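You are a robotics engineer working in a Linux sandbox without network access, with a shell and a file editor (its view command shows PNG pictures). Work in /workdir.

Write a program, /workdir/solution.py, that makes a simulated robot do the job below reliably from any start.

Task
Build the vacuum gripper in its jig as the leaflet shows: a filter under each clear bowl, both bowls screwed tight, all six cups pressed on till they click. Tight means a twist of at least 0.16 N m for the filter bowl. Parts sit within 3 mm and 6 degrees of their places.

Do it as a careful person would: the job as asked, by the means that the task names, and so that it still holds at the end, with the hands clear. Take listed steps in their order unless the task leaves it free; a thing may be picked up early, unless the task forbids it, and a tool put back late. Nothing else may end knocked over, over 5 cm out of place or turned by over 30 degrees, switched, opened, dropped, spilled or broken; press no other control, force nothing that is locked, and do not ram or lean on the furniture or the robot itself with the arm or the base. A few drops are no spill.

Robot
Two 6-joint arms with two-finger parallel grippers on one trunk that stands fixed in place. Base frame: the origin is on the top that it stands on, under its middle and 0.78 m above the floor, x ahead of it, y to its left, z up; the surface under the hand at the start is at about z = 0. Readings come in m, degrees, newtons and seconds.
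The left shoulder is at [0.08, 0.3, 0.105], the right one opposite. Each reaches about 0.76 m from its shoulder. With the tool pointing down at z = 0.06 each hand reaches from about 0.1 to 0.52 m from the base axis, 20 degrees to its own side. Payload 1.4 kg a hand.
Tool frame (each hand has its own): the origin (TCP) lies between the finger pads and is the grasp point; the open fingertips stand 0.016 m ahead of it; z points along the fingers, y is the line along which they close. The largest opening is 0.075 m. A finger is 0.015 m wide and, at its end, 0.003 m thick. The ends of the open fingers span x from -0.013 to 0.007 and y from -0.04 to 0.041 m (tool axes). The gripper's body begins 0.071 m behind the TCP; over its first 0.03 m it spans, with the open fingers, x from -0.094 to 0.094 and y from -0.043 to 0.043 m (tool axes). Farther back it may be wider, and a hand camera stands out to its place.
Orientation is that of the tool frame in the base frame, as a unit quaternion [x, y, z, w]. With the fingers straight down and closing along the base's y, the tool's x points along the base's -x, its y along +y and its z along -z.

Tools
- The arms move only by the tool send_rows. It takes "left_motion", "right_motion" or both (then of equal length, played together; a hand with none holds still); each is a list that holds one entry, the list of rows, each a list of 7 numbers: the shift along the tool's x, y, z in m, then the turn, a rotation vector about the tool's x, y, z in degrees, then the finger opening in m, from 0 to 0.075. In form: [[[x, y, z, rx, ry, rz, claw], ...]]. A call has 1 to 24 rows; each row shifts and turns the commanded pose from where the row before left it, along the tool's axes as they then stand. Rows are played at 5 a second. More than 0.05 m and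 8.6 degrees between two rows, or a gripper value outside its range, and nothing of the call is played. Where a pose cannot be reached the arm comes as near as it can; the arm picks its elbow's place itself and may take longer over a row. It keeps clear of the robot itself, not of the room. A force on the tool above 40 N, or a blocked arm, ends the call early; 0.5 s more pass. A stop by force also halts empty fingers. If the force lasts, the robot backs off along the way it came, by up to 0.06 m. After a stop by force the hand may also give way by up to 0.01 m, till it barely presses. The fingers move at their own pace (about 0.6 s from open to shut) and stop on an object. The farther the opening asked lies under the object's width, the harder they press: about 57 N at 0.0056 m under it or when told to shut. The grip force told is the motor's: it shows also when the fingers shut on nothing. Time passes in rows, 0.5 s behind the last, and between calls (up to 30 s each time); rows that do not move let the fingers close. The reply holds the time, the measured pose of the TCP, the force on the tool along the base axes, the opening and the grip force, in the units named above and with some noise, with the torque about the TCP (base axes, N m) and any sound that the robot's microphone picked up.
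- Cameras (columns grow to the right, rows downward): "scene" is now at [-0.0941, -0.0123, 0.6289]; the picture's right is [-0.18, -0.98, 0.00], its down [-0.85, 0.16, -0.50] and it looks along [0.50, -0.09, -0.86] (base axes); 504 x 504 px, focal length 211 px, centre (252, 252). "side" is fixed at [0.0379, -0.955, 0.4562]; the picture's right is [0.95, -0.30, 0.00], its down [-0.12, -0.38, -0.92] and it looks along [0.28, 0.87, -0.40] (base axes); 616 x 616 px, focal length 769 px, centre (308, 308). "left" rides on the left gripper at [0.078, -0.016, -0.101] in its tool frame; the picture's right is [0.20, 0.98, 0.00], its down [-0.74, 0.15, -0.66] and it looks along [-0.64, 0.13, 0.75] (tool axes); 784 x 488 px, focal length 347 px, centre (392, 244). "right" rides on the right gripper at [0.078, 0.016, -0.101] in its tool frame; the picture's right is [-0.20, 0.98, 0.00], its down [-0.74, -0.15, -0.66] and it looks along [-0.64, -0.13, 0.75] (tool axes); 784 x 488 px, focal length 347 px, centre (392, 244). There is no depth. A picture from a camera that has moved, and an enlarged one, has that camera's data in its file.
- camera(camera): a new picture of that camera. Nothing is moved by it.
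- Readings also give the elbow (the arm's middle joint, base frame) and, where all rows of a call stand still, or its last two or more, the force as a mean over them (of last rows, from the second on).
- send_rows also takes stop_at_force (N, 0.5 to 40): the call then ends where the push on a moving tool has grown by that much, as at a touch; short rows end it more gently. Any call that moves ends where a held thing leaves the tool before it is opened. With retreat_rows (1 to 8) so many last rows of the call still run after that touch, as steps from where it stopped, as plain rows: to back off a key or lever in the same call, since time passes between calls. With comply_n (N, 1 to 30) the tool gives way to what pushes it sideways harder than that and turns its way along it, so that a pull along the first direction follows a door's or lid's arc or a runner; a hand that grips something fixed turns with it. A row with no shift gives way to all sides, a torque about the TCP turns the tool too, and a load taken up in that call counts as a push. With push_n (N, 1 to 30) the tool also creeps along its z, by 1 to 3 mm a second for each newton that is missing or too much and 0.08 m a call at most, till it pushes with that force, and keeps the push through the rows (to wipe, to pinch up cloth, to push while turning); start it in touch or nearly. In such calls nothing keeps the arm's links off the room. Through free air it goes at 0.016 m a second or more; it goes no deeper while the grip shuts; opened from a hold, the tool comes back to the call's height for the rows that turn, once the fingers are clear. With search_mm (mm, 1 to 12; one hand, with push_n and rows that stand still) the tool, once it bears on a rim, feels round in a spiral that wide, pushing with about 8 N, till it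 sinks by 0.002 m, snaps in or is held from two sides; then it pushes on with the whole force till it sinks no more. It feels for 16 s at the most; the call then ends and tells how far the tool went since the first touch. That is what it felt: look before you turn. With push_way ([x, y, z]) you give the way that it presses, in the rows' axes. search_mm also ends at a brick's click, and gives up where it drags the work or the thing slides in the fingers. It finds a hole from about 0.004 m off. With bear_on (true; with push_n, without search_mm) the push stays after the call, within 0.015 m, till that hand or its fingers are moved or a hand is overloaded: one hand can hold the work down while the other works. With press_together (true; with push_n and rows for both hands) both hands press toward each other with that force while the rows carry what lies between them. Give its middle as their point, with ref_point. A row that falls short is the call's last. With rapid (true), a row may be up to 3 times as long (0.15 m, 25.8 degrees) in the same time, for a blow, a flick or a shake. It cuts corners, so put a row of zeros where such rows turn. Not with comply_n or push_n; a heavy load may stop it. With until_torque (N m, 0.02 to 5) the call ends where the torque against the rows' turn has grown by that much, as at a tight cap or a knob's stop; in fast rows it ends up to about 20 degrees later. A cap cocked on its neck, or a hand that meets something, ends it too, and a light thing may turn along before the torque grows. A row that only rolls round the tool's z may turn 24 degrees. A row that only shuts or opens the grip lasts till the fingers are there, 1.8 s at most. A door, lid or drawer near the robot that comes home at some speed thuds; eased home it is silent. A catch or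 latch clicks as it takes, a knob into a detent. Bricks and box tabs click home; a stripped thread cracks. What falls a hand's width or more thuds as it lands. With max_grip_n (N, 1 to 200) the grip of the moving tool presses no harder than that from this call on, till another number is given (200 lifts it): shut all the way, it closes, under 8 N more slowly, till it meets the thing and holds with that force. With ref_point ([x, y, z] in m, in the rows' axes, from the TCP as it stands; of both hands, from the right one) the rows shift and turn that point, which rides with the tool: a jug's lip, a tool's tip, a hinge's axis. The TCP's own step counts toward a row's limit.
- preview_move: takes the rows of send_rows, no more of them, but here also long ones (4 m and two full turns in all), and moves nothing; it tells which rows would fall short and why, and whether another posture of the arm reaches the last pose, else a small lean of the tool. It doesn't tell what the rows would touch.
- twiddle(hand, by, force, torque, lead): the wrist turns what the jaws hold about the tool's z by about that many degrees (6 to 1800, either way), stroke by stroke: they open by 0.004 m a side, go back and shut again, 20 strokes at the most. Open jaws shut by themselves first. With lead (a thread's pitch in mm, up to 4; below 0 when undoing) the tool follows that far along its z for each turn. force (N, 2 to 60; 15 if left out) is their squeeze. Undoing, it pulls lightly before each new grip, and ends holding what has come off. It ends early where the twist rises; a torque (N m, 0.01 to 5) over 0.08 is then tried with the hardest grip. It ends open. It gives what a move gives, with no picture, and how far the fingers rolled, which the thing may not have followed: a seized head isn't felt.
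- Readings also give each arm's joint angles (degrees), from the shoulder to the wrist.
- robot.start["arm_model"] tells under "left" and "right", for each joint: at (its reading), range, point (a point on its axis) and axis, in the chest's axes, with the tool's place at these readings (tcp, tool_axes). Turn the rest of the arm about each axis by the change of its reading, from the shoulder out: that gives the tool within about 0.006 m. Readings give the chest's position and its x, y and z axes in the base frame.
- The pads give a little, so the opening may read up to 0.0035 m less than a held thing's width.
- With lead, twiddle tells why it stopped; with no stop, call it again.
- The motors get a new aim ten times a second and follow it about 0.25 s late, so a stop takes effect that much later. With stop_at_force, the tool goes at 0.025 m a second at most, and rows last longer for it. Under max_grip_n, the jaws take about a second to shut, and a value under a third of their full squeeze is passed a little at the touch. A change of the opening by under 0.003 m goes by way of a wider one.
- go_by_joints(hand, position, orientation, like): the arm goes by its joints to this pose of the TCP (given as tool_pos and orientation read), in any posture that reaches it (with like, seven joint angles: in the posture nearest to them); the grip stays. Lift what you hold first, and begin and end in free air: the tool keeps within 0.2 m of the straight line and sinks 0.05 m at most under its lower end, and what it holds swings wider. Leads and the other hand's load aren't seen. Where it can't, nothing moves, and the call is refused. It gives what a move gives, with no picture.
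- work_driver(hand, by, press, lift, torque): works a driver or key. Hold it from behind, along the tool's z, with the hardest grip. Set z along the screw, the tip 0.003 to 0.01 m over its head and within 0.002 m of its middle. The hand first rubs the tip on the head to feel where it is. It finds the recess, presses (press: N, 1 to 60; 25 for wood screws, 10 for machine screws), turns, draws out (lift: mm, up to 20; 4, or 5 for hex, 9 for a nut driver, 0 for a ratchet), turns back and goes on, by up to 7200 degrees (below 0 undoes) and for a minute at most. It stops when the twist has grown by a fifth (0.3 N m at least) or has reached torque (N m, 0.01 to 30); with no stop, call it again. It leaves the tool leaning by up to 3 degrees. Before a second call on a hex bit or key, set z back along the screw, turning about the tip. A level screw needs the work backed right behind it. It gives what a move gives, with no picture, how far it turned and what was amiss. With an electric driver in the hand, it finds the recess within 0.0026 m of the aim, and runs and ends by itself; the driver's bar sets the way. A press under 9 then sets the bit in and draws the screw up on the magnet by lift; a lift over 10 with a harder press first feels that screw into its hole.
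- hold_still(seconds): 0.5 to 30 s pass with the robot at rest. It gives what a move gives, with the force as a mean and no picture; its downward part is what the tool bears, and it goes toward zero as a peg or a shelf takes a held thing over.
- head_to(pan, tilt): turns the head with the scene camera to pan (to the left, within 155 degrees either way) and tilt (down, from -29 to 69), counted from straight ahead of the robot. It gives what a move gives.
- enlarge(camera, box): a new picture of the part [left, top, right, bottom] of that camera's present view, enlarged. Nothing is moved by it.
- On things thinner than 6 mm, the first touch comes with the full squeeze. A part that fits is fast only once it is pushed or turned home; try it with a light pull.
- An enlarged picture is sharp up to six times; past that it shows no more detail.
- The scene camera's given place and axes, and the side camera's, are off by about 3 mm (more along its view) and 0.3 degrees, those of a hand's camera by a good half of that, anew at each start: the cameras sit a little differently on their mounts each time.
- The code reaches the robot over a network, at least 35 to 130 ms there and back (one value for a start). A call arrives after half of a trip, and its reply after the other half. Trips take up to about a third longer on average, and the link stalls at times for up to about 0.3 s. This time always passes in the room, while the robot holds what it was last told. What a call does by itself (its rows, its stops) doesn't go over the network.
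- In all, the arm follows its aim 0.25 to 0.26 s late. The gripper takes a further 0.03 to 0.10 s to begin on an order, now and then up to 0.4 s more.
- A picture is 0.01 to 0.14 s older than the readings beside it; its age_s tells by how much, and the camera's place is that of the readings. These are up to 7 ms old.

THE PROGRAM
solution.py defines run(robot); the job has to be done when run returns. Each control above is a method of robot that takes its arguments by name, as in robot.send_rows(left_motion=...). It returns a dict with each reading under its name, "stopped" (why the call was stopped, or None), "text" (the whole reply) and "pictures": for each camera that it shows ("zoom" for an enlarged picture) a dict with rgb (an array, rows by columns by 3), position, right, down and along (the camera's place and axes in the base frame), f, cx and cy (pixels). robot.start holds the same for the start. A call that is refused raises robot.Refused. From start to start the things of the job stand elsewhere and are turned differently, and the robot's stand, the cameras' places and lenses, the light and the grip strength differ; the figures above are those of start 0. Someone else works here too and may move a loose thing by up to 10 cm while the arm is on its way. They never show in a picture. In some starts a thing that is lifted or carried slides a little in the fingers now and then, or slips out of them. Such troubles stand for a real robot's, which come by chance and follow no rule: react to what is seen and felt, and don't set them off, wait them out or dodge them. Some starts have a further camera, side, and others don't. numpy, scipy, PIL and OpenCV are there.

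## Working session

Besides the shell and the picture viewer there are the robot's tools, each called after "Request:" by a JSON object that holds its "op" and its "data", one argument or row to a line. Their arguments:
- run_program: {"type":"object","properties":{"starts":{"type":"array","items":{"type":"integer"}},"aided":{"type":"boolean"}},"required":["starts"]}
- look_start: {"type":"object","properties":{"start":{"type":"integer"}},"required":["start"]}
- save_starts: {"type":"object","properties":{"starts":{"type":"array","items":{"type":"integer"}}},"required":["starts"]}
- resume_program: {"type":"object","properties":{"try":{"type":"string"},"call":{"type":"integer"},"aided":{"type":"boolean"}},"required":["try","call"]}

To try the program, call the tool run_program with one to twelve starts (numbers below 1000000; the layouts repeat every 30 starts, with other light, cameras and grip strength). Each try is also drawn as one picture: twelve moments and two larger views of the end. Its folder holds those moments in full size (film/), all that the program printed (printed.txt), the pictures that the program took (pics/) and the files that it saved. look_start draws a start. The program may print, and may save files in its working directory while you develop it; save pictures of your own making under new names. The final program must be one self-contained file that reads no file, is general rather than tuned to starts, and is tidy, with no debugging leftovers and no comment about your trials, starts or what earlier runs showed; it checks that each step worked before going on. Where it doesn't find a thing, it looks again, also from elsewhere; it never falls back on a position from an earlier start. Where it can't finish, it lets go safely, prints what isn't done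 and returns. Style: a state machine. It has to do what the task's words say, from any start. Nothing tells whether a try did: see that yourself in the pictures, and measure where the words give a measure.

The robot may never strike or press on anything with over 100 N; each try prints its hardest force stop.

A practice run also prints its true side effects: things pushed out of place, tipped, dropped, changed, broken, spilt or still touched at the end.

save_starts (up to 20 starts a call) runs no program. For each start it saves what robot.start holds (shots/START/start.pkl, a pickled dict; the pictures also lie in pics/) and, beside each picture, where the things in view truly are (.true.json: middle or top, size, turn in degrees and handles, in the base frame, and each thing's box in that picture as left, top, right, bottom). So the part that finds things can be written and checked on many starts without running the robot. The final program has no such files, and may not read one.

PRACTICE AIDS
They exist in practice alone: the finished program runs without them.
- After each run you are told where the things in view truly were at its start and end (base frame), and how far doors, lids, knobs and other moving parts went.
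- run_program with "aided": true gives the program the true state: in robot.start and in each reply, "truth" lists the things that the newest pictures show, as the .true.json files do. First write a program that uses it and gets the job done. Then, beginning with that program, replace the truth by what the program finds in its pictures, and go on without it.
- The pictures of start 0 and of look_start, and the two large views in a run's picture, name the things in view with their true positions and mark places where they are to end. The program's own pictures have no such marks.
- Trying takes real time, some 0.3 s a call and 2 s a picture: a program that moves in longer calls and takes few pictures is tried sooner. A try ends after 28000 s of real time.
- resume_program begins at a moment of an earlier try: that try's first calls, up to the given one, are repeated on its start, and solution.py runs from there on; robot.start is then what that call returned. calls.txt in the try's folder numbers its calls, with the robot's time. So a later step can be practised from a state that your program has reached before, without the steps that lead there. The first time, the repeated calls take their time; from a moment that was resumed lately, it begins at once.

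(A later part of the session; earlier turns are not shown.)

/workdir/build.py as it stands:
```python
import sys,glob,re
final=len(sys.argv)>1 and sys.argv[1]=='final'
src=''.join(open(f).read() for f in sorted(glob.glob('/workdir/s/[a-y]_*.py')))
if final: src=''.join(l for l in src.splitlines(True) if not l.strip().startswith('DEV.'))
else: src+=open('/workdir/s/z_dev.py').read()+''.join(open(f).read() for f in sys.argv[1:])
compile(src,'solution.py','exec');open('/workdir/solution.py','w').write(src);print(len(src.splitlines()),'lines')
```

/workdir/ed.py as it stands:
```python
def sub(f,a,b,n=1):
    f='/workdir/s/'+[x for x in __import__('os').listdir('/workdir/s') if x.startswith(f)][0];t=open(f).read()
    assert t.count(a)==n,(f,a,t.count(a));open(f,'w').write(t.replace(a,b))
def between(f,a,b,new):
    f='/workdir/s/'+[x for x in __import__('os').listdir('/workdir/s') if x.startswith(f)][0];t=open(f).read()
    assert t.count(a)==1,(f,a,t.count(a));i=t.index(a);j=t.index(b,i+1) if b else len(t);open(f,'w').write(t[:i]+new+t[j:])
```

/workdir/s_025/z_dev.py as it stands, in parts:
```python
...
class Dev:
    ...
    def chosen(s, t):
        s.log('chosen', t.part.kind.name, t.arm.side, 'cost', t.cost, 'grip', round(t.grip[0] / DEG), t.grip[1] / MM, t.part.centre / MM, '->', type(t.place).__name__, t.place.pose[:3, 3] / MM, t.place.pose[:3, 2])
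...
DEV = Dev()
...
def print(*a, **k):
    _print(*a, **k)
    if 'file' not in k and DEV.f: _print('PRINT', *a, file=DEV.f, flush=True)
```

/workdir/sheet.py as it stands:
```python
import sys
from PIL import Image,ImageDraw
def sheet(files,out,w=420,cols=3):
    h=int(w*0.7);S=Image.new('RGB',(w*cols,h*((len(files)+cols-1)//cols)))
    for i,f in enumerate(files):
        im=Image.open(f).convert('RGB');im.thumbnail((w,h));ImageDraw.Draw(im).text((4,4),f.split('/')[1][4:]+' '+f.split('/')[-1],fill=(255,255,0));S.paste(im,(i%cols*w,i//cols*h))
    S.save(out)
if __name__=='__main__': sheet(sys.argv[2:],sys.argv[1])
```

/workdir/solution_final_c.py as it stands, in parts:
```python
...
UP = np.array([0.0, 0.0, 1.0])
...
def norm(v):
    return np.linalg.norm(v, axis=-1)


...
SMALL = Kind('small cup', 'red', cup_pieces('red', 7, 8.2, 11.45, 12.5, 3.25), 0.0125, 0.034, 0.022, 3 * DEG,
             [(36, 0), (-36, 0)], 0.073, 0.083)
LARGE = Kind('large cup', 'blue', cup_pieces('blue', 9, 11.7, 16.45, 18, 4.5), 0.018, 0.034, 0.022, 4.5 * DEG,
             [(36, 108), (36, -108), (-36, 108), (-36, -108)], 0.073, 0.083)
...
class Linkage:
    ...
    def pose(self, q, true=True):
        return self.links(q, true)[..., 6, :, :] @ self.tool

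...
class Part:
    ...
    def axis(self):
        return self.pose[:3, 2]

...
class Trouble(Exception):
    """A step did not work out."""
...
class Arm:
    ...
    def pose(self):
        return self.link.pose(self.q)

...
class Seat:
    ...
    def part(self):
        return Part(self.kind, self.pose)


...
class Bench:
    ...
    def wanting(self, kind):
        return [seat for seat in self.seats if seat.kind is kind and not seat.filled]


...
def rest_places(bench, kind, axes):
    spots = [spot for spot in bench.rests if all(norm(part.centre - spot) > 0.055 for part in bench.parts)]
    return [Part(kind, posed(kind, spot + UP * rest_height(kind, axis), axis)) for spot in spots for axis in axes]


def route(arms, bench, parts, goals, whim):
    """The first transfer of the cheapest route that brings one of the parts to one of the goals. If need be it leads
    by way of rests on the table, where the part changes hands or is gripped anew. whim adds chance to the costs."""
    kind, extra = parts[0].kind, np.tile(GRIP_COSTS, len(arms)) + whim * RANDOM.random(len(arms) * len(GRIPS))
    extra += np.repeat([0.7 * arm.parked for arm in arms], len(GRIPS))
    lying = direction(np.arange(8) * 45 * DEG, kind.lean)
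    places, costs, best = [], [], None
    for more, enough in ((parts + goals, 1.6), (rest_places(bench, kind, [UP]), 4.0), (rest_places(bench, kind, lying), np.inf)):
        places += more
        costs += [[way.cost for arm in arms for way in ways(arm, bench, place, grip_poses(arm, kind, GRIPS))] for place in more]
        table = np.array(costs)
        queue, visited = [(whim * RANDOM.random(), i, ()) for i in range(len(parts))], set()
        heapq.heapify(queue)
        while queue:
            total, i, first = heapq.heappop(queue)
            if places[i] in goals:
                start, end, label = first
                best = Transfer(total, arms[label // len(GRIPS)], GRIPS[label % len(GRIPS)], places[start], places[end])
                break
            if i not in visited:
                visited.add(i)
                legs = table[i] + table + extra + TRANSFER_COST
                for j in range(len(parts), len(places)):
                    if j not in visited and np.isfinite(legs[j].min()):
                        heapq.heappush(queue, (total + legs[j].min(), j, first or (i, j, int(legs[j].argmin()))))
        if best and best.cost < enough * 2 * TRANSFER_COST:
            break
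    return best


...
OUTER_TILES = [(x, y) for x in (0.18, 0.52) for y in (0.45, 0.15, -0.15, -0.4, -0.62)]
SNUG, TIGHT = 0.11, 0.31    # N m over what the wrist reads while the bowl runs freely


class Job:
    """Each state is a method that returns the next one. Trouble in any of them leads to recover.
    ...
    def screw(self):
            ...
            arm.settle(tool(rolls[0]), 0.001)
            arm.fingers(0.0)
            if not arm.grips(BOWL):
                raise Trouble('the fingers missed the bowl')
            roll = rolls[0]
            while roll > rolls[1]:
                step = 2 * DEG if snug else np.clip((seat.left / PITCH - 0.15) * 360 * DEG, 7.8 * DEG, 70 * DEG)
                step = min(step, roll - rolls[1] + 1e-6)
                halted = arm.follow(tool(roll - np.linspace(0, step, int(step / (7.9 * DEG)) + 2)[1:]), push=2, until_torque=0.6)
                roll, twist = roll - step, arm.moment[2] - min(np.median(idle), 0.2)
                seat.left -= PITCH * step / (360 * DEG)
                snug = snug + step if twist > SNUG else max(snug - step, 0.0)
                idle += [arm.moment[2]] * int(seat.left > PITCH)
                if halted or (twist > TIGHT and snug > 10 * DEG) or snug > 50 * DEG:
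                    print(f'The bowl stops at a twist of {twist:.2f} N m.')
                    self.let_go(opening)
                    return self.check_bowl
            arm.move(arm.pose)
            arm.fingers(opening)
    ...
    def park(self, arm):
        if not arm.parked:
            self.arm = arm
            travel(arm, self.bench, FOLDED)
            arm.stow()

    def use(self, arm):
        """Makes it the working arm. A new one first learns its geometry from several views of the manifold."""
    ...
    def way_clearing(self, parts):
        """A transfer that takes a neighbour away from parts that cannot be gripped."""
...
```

```bash
cd /workdir && python - <<'E'
import glob,json
from sheet import sheet
def listing(s):
    L=[l.split() for l in open(f'runs/025_start{s}/calls.txt')]
    P=[l for l in L if l[3] in('camera','enlarge')]
    F=[f for f in sorted(glob.glob(f'runs/025_start{s}/pics/*.png')) if '/000_' not in f]
    return L,P,F
L,P,F=listing(194);print(' '.join(f"{f.split('/')[-1][:-4]}@{p[0]}" for f,p in zip(F,P)))
i=[int(p[0]) for p in P];g=[(a,b) for a,b in zip(i,i[1:]) if b-a>45];print(g)
for a,b in g: print(' | '.join(' '.join(l) for l in L[b-14:b]))
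L,P,F=listing(197)
head=[json.load(open(f[:-3]+'json'))['position'][2]>0.5 for f in F]
S=[i for i in range(8,len(F)-1) if head[i] and not head[i-1]];print([(F[i][-12:],P[i][0]) for i in S])
sheet([F[5],F[S[0]-1],F[S[0]+2],F[S[1]+1],F[S[1]+2],F[S[1]+3]],'v/a.png',w=560)
E
cat plan2.py; cat plan3.py
```

```text
012_scene@10 013_zoom@11 014_zoom@12 015_zoom@13 016_zoom@14 017_zoom@15 018_zoom@16 026_left@21 029_left@24 033_left@27 037_left@30 049_right@39 053_right@42 057_right@45 060_right@48 065_zoom@51 075_zoom@59 076_right@60 100_zoom@81 104_zoom@84 115_zoom@94 116_right@95 136_zoom@112 139_zoom@115 150_zoom@124 151_right@125 168_zoom@141 172_right@144 173_zoom@145 256_right@220 257_zoom@221 267_zoom@230 275_zoom@238 276_left@239 296_zoom@258 307_right@267 308_zoom@268 384_right@340 385_zoom@341 389_zoom@344 397_zoom@352 398_right@353 413_zoom@367 416_zoom@370 424_zoom@378 425_right@379 438_zoom@391 441_zoom@394 449_zoom@402 450_right@403 464_zoom@416 467_zoom@419 476_zoom@428 477_right@429 495_zoom@446 498_zoom@449 507_zoom@458 508_right@459 523_zoom@473 532_zoom@482 541_zoom@490 542_left@491 556_zoom@505 561_zoom@510
[(145, 220), (268, 340)]
207 323.6 s send_rows | 208 324.6 s send_rows | 209 325.5 s send_rows | 210 326.9 s send_rows | 211 327.7 s go_by_joints | 212 333.1 s send_rows | 213 334.4 s send_rows | 214 335.4 s send_rows | 215 336.4 s send_rows | 216 337.3 s send_rows | 217 338.3 s send_rows | 218 339.6 s send_rows | 219 341.8 s send_rows | 220 341.9 s camera
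327 534.0 s send_rows | 328 535.0 s send_rows | 329 536.3 s send_rows | 330 537.1 s go_by_joints | 331 542.5 s send_rows | 332 543.5 s send_rows | 333 544.5 s send_rows | 334 545.8 s send_rows | 335 547.0 s send_rows | 336 547.8 s go_by_joints | 337 548.8 s send_rows | 338 550.1 s send_rows | 339 552.3 s send_rows | 340 552.4 s camera
[('000_zoom.png', '81'), ('020_zoom.png', '221'), ('445_zoom.png', '507'), ('547_zoom.png', '531')]
exec(open('/workdir/scan_test.py').read().split('def one')[0])
def scanned(d):
    s,j=setup(d)
    for f in sorted(glob.glob(d+'/d*_scan.pkl'))[:4]: j.scan(loadv(f)[0],True)
    for a in j.arms:a.parked=True;a.q=PARKED
    j.setbacks=0
    return s,j
def sim(d):
    s,j=scanned(d);b=j.bench;arms=j.arms;t=time.time();out=[]
    for i in range(25):
        todo=[x for x in b.seats if not x.filled]
        if not todo:break
        k=todo[0].kind;ps=[p for p in b.parts if p.kind is k]
        if not ps: out.append('none');todo[0].filled=True;continue
        tr=route(arms,b,ps,b.wanting(k),0) or j.way_clearing(ps)
        if not tr: out.append('FAIL '+k.name+str([p.centre-b.pose[:3,3] for p in ps]));todo[0].filled=True;b.parts.remove(ps[0]);continue
        out.append(f"{tr.part.kind.name[0]}{tr.arm.side[0].upper()}{tr.grip[0]/DEG:.0f}{'s' if tr.grip[1]>.01 else ''}:{tr.cost:.0f}"+('' if isinstance(tr.place,Seat) else '>' if tr.place.axis[2]>.9 else '_'))
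        b.parts.remove(tr.part)
        if isinstance(tr.place,Seat):tr.place.filled=True
        else:b.parts.append(tr.place)
        for a in arms:a.parked=a is not tr.arm
    return f'L{s%30} rests {len(b.rests)} %.0fs '%(time.time()-t)+' '.join(out)
if __name__=='__main__':
    from multiprocessing import Pool
    cv2.setNumThreads(1)
    with Pool(2) as P:
        for r in P.imap(sim,[d for a in sys.argv[1:] for d in sorted(glob.glob('runs/'+a+'*'))]): print(r,flush=True)
exec(open('/workdir/plan2.py').read().split('def sim')[0])
def sim(a):
    d,seed=a;s,j=scanned(d);b=j.bench;arms=j.arms;rng=np.random.default_rng(seed+s);res=[];base=list(b.parts)
    for n in range(int(sys.argv[1])):
        order=sorted(base,key=lambda p:(KINDS.index(p.kind),rng.random()));i=rng.integers(10);p=order[i];k=p.kind
        for x in b.seats:x.filled=False
        for kk in KINDS:
            ss=[x for x in b.seats if x.kind is kk];rng.shuffle(ss)
            for x in ss[:sum(o.kind is kk for o in order[:i])]:x.filled=True
        b.parts=[o for o in order[i+1:]]
        mode=rng.choice(['up','lie','lie','head'] if k is not FILTER else ['up','lie'])
        for _ in range(300):
            t=rng.random();c0=p.centre if mode=='up' else p.centre*t+(1-t)*b.pose[:3,3]
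            spot=b.floor((c0[:2]+direction(rng.random()*7,0.)[:2]*rng.random()*.1)[None])[0]
            ax={'up':UP,'head':-UP,'lie':direction(rng.random()*7,k.lean)}[mode];q=Part(k,posed(k,spot+UP*rest_height(k,ax),ax))
            c=carry(q.pose,np.linspace(.1,.9,4)[:,None]*UP*k.height);c[:,2]=np.maximum(c[:,2],spot[2]+k.radius+.003)
            if b.clearances(c[None],np.full(4,k.radius)).min()>.002 and spot[2]<.02:break
        b.parts.append(q);start=q.centre-b.pose[:3,3];t0=time.time();steps=0;ok=False;mine=q
        for steps in range(6):
            tr=route(arms,b,[mine],b.wanting(k),0) or j.way_clearing([mine])
            if not tr:break
            if isinstance(tr.place,Seat):ok=True;break
            b.parts.remove(tr.part);b.parts.append(tr.place)
            if tr.part is mine:mine=tr.place
        res.append((k.name,str(mode),ok,steps+1,start,ax,time.time()-t0,s%30))
    return res
if __name__=='__main__':
    from multiprocessing import Pool
    cv2.setNumThreads(1)
    with Pool(2) as P: R=sum(P.map(sim,[(d,0) for d in sorted(glob.glob('runs/019*'))]),[])
    for k in KINDS:
        for m in('up','lie','head'):
            S=[r for r in R if r[:2]==(k.name,m)]
            if S:print(k.name,m,sum(r[2] for r in S),'/',len(S),'steps %.1f'%np.mean([r[3] for r in S if r[2]] or [0]),'t %.1f'%max(r[6] for r in S),[(np.round(r[4][:2]*100).astype(int).tolist(),int(np.arctan2(r[5][1],r[5][0])/DEG)) for r in S if not r[2]][:7])
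```

View /workdir/v/a.png

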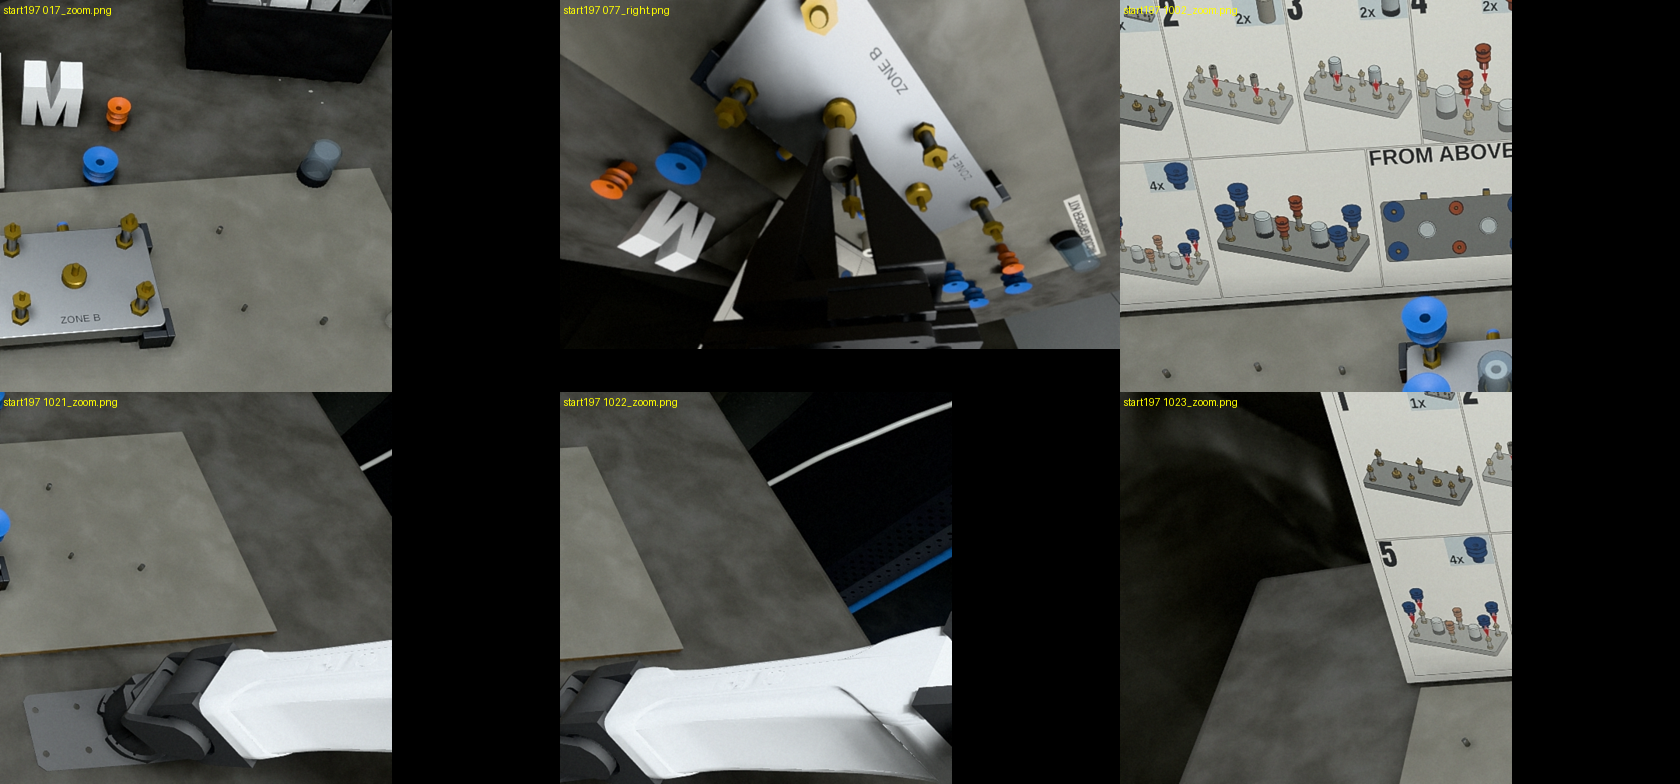

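```bash
cd /workdir && python - <<'E'
import glob,json
from sheet import sheet
s=197
L=[l.split() for l in open(f'runs/025_start{s}/calls.txt')]
P=[l for l in L if l[3] in('camera','enlarge')]
F=sorted([f for f in glob.glob(f'runs/025_start{s}/pics/*.png') if '/000_' not in f],key=lambda f:int(f.split('/')[-1].split('_')[0]))
head=[json.load(open(f[:-3]+'json'))['position'][2]>0.5 for f in F]
S=[i for i in range(8,len(F)-1) if head[i] and not head[i-1]];print([(F[i][-12:],P[i][0]) for i in S]);print([f.split('/')[-1] for f in F[S[1]:S[1]+18]])
sheet([F[0],F[S[0]-1],F[S[0]+2],F[S[1]+2],F[S[1]+1],F[-1]],'v/a.png',w=560)
E
cat scan_test.py
```

```text
[('445_zoom.png', '397'), ('547_zoom.png', '495')]
['547_zoom.png', '548_zoom.png', '549_zoom.png', '550_zoom.png', '559_zoom.png', '560_zoom.png', '561_zoom.png', '562_zoom.png', '563_zoom.png', '565_zoom.png', '566_zoom.png', '567_zoom.png', '568_zoom.png', '569_zoom.png', '570_zoom.png', '571_zoom.png', '572_zoom.png', '573_zoom.png']
exec(open('/workdir/dv.py').read())
def true_parts(s):
    out=[]
    for t in truth(s):
        if t['name'] in NAME and all(norm(np.array(t['centre'])-c)>.005 for _,c,_ in out): out.append((NAME[t['name']],np.array(t['centre']),t['tilt']))
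    return out
def setup(d):
    s=int(d.split('start')[-1]);r=Fake(s);arms=[Arm(r,h) for h in('left','right')]
    _,L=loadv(sorted(glob.glob(d+'/d00?_loc.pkl'))[-1]);ov,_=loadv(glob.glob(d+'/d00?_room.pkl')[0])
    j=Job.__new__(Job);j.bench=Bench(L['found'],ov,arms);j.ghosts=[];j.arms=arms
    return s,j
def one(d):
    s,j=setup(d);T=true_parts(s);b=j.bench;fs=sorted(glob.glob(d+'/d*_scan.pkl'));n=0;allf=[]
    DEV.scanned=lambda v,f:allf.extend((p,n) for p in f)
    t0=time.time()
    for i,f in enumerate(fs[:14 if '019' in d else 4]):
        if i<4 or any(j.lacking(k) for k in KINDS):
            v=loadv(f)[0];j.scan(v);n+=1
    def lab(p):
        near=[t for t in T if t[0] is p.kind and norm(t[1]-p.centre)<.016]
        return '' if near and (near[0][2]<30)==(p.axis[2]>.9) else '?POSE' if near else '?FALSE%s'%np.round(p.centre-b.pose[:3,3],2)[:2]
    tag=lambda p:f"{p.kind.name[0]}{'' if p.axis[2]>.9 else '_'}{p.score:.2f}{lab(p)}"
    miss=[(k.name,c) for k,c,_ in T if not any(p.kind is k and norm(p.centre-c)<.016 for p in b.parts)]
    return f'{d[5:]} L{s%30} n={n} {time.time()-t0:.0f}s '+' '.join(tag(p) for p in sorted(b.parts,key=lambda p:p.kind.name))+(f' MISS {miss}' if miss else '')+' | '+' '.join(tag(p) for p,_ in allf if lab(p) and p not in b.parts and p.score>.5)
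if __name__=='__main__':
    from multiprocessing import Pool
    cv2.setNumThreads(1)
    with Pool(2) as P:
        for r in P.imap(one,[d for a in sys.argv[1:] for d in sorted(glob.glob('runs/'+a+'*'))]): print(r,flush=True)
```

View /workdir/v/a.png

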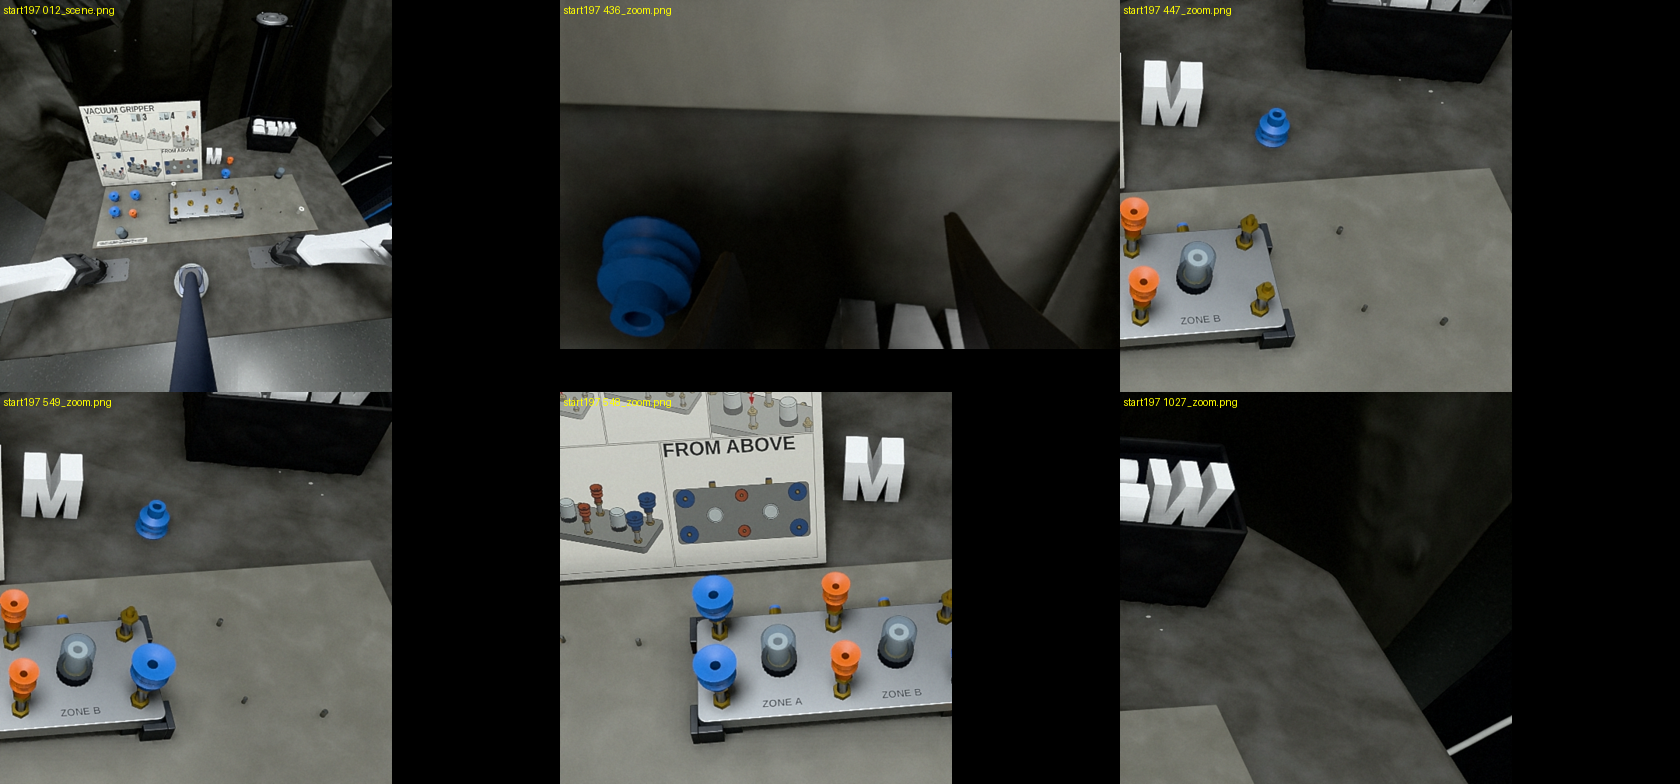

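```bash
cd /workdir && python - <<'E'
import glob,json
from sheet import sheet
s=197
L=[l.split() for l in open(f'runs/025_start{s}/calls.txt')]
P=[l for l in L if l[3] in('camera','enlarge')]
F=sorted([f for f in glob.glob(f'runs/025_start{s}/pics/*.png') if '/000_' not in f],key=lambda f:int(f.split('/')[-1].split('_')[0]))
i=[n for n,f in enumerate(F) if '436_' in f][0]
print([(f.split('/')[-1],p[0],p[1]) for f,p in zip(F[i-11:i+1],P[i-11:i+1])])
sheet(F[i-8:i+1],'v/a.png',w=520)
print(' | '.join(' '.join(l) for l in L[int(P[i-1][0])-1:int(P[i][0])]))
E
cat > solution.py <<'E'
def run(robot):
    out = []
    print('at the stop', robot.start['right_moment'], robot.start['right_gripper_width'], robot.start['right_joint angles'])
    for i in range(22):
        r = robot.send_rows(right_motion=[[[0, 0, 0, 0, 0, -2, 0.0], [0, 0, 0, 0, 0, 0, 0.0]]])
        out.append(f"{r['right_joint angles'][6]:.0f}:{r['right_moment'][2]:.2f}")
    print('undo', ' '.join(out))
E
```

```text
[('292_zoom.png', '253', '385.0'), ('371_right.png', '327', '515.0'), ('372_zoom.png', '328', '515.1'), ('376_zoom.png', '331', '521.7'), ('386_zoom.png', '341', '538.6'), ('387_right.png', '342', '539.4'), ('401_zoom.png', '355', '553.2'), ('404_zoom.png', '358', '558.3'), ('416_zoom.png', '370', '575.7'), ('417_right.png', '371', '576.3'), ('433_zoom.png', '386', '591.9'), ('436_zoom.png', '389', '598.1')]
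386 591.9 s enlarge | 387 595.3 s go_by_joints | 388 598.0 s send_rows | 389 598.1 s enlarge
```

View /workdir/v/a.png

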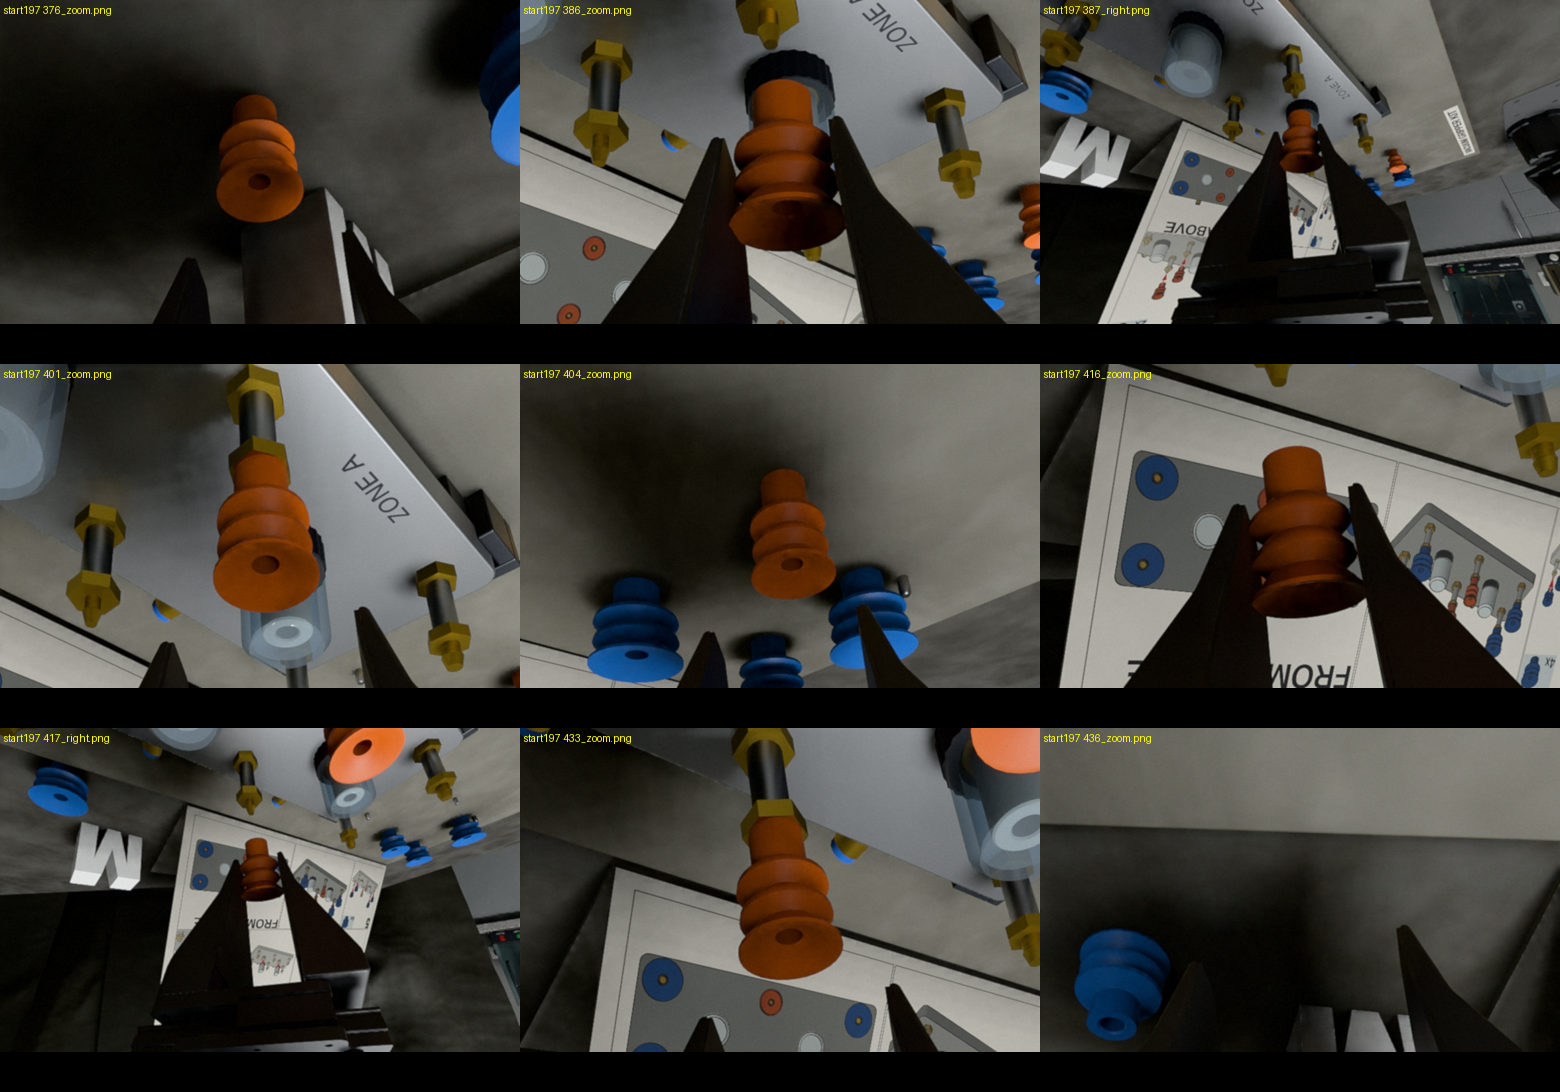

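Request:
{"op": "resume_program", "data": {
  "try": "025_start194",
  "call": 335
}}

```text
start 194: the program ran to its end; ended at 568 s after 22 calls; force stops 0; side effects: vac bowl is still touched; picture: runs/026_start194/film.png
truly, at the start (base frame, m): filter middle [0.365, 0.07, 0.023], turned -90.0 degrees; filter middle [0.332, -0.452, 0.023], turned 101.0 degrees; filter bowl middle [0.304, 0.227, 0.031], turned 73.0 degrees; filter bowl middle [0.416, -0.26, 0.031], turned 0.0 degrees; large bellows cup middle [0.375, 0.225, 0.026], turned -90.0 degrees; small bellows cup middle [0.295, 0.145, 0.026], turned -90.0 degrees; large bellows cup middle [0.375, 0.145, 0.026], turned -90.0 degrees; large bellows cup middle [0.241, 0.139, 0.026], turned 59.0 degrees; small bellows cup middle [0.311, -0.405, 0.026], turned 102.0 degrees; large bellows cup middle [0.43, -0.18, 0.026], turned 115.0 degrees; gripper manifold middle [0.324, -0.12, 0.046], turned -90.0 degrees; letter m middle [0.561, -0.188, 0.03], turned -98.0 degrees; gripper kit board middle [0.315, -0.12, 0.016], turned -90.0 degrees; gripper leaflet middle [0.55, 0.085, 0.133], turned -90.0 degrees; letter r middle [0.641, -0.404, 0.072], turned -101.0 degrees; letter a middle [0.64, -0.464, 0.072], turned -11.0 degrees
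truly, at the end (base frame, m): filter middle [0.315, -0.066, 0.063], turned -90.0 degrees; filter middle [0.314, -0.174, 0.063], turned 161.0 degrees; filter bowl middle [0.314, -0.066, 0.061], turned 76.0 degrees; filter bowl middle [0.314, -0.174, 0.061], turned 29.0 degrees; large bellows cup middle [0.375, 0.225, 0.026], turned -90.0 degrees; small bellows cup middle [0.295, 0.145, 0.026], turned -90.0 degrees; large bellows cup middle [0.375, 0.145, 0.026], turned -90.0 degrees; large bellows cup middle [0.241, 0.139, 0.026], turned 59.0 degrees; small bellows cup middle [0.311, -0.405, 0.026], turned 102.0 degrees; large bellows cup middle [0.43, -0.18, 0.026], turned 115.0 degrees; gripper manifold middle [0.323, -0.12, 0.046], turned -90.0 degrees; gripper kit board middle [0.315, -0.12, 0.016], turned -90.0 degrees; gripper leaflet middle [0.55, 0.085, 0.133], turned -90.0 degrees
at the stop [0.58, -0.43, 0.08] 0.0309 [48.4, 19.4, 0.0, 94.2, 68.8, 89.8, -87.4]
undo -88:-0.18 -89:-0.26 -91:-0.30 -93:-0.20 -95:-0.26 -98:-0.31 -100:-0.21 -102:-0.16 -104:-0.22 -106:-0.13 -108:-0.12 -111:-0.07 -113:-0.05 -115:-0.06 -117:-0.04 -117:-0.04 -117:-0.08 -117:-0.08 -117:-0.03 -117:-0.01 -117:0.00 -117:0.05
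```

```bash
cd /workdir && cp solution_final_c.py solution.py
```

```text
(no output)
```

```bash
cd /workdir && md5sum solution.py && python - <<'E'
from ed import *
sub('h','''SNUG, TIGHT = 0.11, 0.31    # N m over what the wrist reads while the bowl runs freely
''','''SNUG, TIGHT, HALT = 0.11, 0.31, 0.6    # N m over what the wrist reads while the bowl runs freely
''')
sub('h','push=2, until_torque=0.6)','push=2, until_torque=HALT)')
sub('h','''                roll, twist = roll - step, arm.moment[2] - min(np.median(idle), 0.2)
''','''                roll, twist = roll - step, HALT if halted else arm.moment[2] - min(np.median(idle), 0.2)
''')
sub('g','''    for more, enough in ((parts + goals, 1.6), (rest_places(bench, kind, [UP]), 4.0), (rest_places(bench, kind, lying), np.inf)):
''','''    rests = [rest_places(bench, kind, axes) for axes in ([UP], lying, [-UP])]
    for more, enough in zip([parts + goals] + rests, (1.6, 4.0, 6.0, np.inf)):
''')
E
sed -e "s/mode=rng.choice(\['up','lie','lie','head'\] if k is not FILTER else \['up','lie'\])/mode='head'/" -e "s/i=rng.integers(10)/i=rng.integers(2,10)/" -e "s#runs/019\*#runs/021*#" plan3.py > plan4.py; OMP_NUM_THREADS=1 OPENBLAS_NUM_THREADS=1 timeout 570 python plan4.py 2
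```

```text
e8b1902b9db4c19788ab6bef4f99e3a7  solution.py
bowl head 8 / 8 steps 2.0 t 11.5 []
small cup head 8 / 8 steps 2.5 t 23.9 []
large cup head 8 / 8 steps 2.2 t 24.6 []
```

```bash
cd /workdir && python build.py
```

```text
1614 lines
```

Request:
{"op": "run_program", "data": {
  "starts": [197]
}}

```text
start 197: the program ran to its end; ended at 785 s after 518 calls; force stops 0; side effects: none; picture: runs/027_start197/film.png
truly, at the start (base frame, m): filter middle [0.366, 0.045, 0.023], turned 117.0 degrees; filter middle [0.21, -0.423, 0.023], turned 26.0 degrees; filter bowl middle [0.174, 0.228, 0.031], turned -40.0 degrees; filter bowl middle [0.388, -0.403, 0.031], turned 83.0 degrees; large bellows cup middle [0.325, 0.275, 0.026], turned -90.0 degrees; small bellows cup middle [0.245, 0.195, 0.026], turned -90.0 degrees; large bellows cup middle [0.325, 0.195, 0.026], turned -90.0 degrees; large bellows cup middle [0.258, 0.262, 0.026], turned -124.0 degrees; small bellows cup middle [0.484, -0.209, 0.017], turned 50.0 degrees; large bellows cup middle [0.41, -0.176, 0.017], turned 109.0 degrees; gripper leaflet middle [0.5, 0.135, 0.133], turned -90.0 degrees; letter r middle [0.591, -0.354, 0.072], turned -101.0 degrees; letter m middle [0.511, -0.138, 0.03], turned -98.0 degrees; letter a middle [0.59, -0.414, 0.072], turned -11.0 degrees; capital letter s middle [0.642, -0.368, 0.072], turned -105.0 degrees; letter box middle [0.616, -0.433, 0.047], turned -102.0 degrees
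truly, at the end (base frame, m): filter middle [0.264, -0.015, 0.063], turned 102.0 degrees; filter middle [0.265, -0.123, 0.063], turned 132.0 degrees; filter bowl middle [0.264, -0.015, 0.061], turned -70.0 degrees; filter bowl middle [0.264, -0.123, 0.061], turned 162.0 degrees; large bellows cup middle [0.228, 0.039, 0.09], turned -135.0 degrees; small bellows cup middle [0.3, -0.069, 0.09], turned -105.0 degrees; large bellows cup middle [0.3, -0.177, 0.09], turned -105.0 degrees; large bellows cup middle [0.3, 0.039, 0.09], turned 175.0 degrees; small bellows cup middle [0.228, -0.069, 0.09], turned 95.0 degrees; large bellows cup middle [0.228, -0.177, 0.09], turned 49.0 degrees
A filter is on.
A filter is on.
A bowl is on.
The bowl stops at a twist of 0.34 N m.
A bowl is on.
The bowl stops at a twist of 0.62 N m.
A small cup is on and has clicked.
A small cup is on and has clicked.
A large cup is on and has clicked.
A large cup is on and has clicked.
A large cup is on and has clicked.
A large cup is on and has clicked.
The gripper is built.
```

```bash
cd /workdir && d=$(ls -d runs/*_start197 | tail -1); echo $d; grep -E "^==|chosen|PRINT|measure|part |!!" $d/log.txt | tail -60 | cut -c1-190
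cat > x_head.py <<'E'


_choose = Job.choose
def _head_choose(self):
    bench = self.bench
    if not hasattr(self, 'flips'):
        self.flips = [SMALL, LARGE]
    while self.flips:
        kind = self.flips[0]
        parts = [p for p in bench.parts if p.kind is kind]
        if any(p.axis[2] < -0.9 for p in parts):
            print('stood on its head:', kind.name); self.flips.pop(0); self.fresh = True; continue
        parts = [p for p in parts if p.axis[2] < 0.5] or parts
        goals = rest_places(bench, kind, [-UP]); goals = [goals[i] for i in np.random.default_rng(len(bench.rests)).permutation(len(goals))[:5]]
        self.transfer = route(self.arms, bench, parts, goals, 0)
        if not self.transfer:
            print('cannot flip', kind.name); self.flips.pop(0); continue
        DEV.chosen(self.transfer); self.use(self.transfer.arm)
        return self.fetch
    if getattr(self, 'fresh', False):
        self.fresh = False
        return self.survey
    for kind in (SMALL, LARGE):
        odd = [p for p in bench.parts if p.kind is kind and (p.axis[2] < 0.9 or p is getattr(self, 'mine', None))]
        if not odd and self.transfer and not isinstance(self.transfer.place, Seat) and self.transfer.place.kind is kind:
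            odd = [p for p in bench.parts if p.kind is kind and norm(p.centre - self.transfer.place.centre) < 0.02]
        if odd:
            self.transfer = route(self.arms, bench, odd, bench.wanting(kind), self.whim) or self.way_clearing(odd)
            if not self.transfer: raise Trouble('no way')
            DEV.chosen(self.transfer); self.use(self.transfer.arm)
            print('turning', kind.name, 'axis z %.1f ->' % self.transfer.part.axis[2], type(self.transfer.place).__name__, '%.1f' % self.transfer.place.pose[2, 2])
            return self.fetch
    for arm in self.arms: self.park(arm)
    return None
Job.choose = _head_choose
E
python build.py x_head.py
```

```text
runs/027_start197
== fetch right t=552.4 real=589 cpu=32
   measure d044 small cup score 0.72 hits 0.75 moved [-0.19 -0.51  1.45] axis 0.6
== mount right t=566.7 real=598 cpu=34
   measure d045 small cup score 0.77 hits 0.77 moved [0.61 0.31 0.09] axis 0.61
   !! 584.7 None ['heard: snap']
== release right t=584.7 real=615 cpu=35
   measure d047 small cup score 0.88 hits 0.75 moved [ 0.96  1.39 -0.68] axis 0.63
PRINT A small cup is on and has clicked.
== choose right t=589.1 real=619 cpu=35
   chosen large cup right cost 6.45 grip 30 7.0 [323.27 194.58  26.  ] -> Seat [ 298.9  -178.73   73.07] [0. 0. 1.]
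== fetch right t=589.1 real=621 cpu=36
   measure d048 large cup score 0.74 hits 0.76 moved [-0.51 -0.8   1.55] axis 0.58
== mount right t=606.3 real=630 cpu=38
   measure d049 large cup score 0.81 hits 0.69 moved [-0.34  0.1  -0.85] axis 1.15
   !! 624.3 None ['heard: snap']
== release right t=624.3 real=648 cpu=39
   measure d051 large cup score 0.87 hits 0.86 moved [ 0.19  0.04 -0.01] axis 0.54
PRINT A large cup is on and has clicked.
== choose right t=628.8 real=652 cpu=39
   chosen large cup left cost 6.65 grip 10 7.0 [323.38 274.7   26.  ] -> Seat [227.3   37.41  73.06] [0. 0. 1.]
== fetch left t=647.5 real=661 cpu=41
   measure d052 large cup score 0.87 hits 0.8 moved [-0.74 -3.11 -0.63] axis 1.79
== mount left t=659.5 real=669 cpu=42
   measure d053 large cup score 0.75 hits 0.82 moved [ 0.21 -0.93  1.06] axis 0.59
   !! 678.1 None ['heard: snap']
== release left t=678.1 real=686 cpu=43
   measure d055 large cup score 0.89 hits 0.79 moved [0.27 0.46 0.91] axis 0.19
PRINT A large cup is on and has clicked.
== choose left t=682.6 real=690 cpu=44
   chosen large cup left cost 6.09 grip 20 7.0 [255.86 260.87  26.  ] -> Seat [299.3   37.27  73.06] [0. 0. 1.]
== fetch left t=682.6 real=691 cpu=44
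   measure d056 large cup score 0.76 hits 0.87 moved [1.47 0.53 1.86] axis 0.97
== mount left t=696.4 real=699 cpu=46
   measure d057 large cup score 0.79 hits 0.82 moved [ 1.28 -1.07  0.94] axis 0.94
   measure d059 large cup score 0.8 hits 0.8 moved [-0.11  0.07  0.07] axis 0.1
   !! 720.8 None ['heard: snap']
== release left t=720.8 real=723 cpu=48
   measure d061 large cup score 0.91 hits 0.86 moved [ 0.68 -0.18 -0.52] axis 0.27
PRINT A large cup is on and has clicked.
== choose left t=725.3 real=727 cpu=48
   chosen large cup right cost 9.35 grip 0 7.0 [ 407.13 -175.86   17.  ] -> Seat [ 226.9  -178.59   73.07] [0. 0. 1.]
== fetch right t=743.8 real=735 cpu=49
   measure d062 large cup score 0.79 hits 0.76 moved [-1.64 -0.37  0.44] axis 0.15
== mount right t=757.1 real=743 cpu=50
   measure d063 large cup score 0.83 hits 0.81 moved [ 0.5   0.11 -1.52] axis 0.77
   !! 769.7 None ['heard: snap']
== release right t=769.7 real=754 cpu=51
   measure d065 large cup score 0.89 hits 0.84 moved [-0.31 -0.9   0.23] axis 0.71
PRINT A large cup is on and has clicked.
== choose right t=774.2 real=759 cpu=52
== inspect right t=774.2 real=759 cpu=52
   measure d066 bowl score 0.75 hits 0.82 moved [-0.45  0.65 -0.31] axis 2.44
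   measure d067 bowl score 0.73 hits 0.85 moved [-0.86  0.6   0.53] axis 2.35
   measure d068 small cup score 0.75 hits 0.92 moved [ 1.    0.54 -2.39] axis 0.66
   measure d069 small cup score 0.68 hits 0.86 moved [ 1.68  0.05 -4.66] axis 0.56
   measure d070 large cup score 0.79 hits 0.9 moved [ 1.11  1.07 -2.76] axis 1.37
   measure d071 large cup score 0.75 hits 0.89 moved [ 1.   -0.38 -2.56] axis 0.79
   measure d072 large cup score 0.74 hits 0.9 moved [ 0.43  0.81 -2.59] axis 1.19
   measure d073 large cup score 0.76 hits 0.91 moved [-0.43  0.09 -0.9 ] axis 1.0
PRINT The gripper is built.
1649 lines
```

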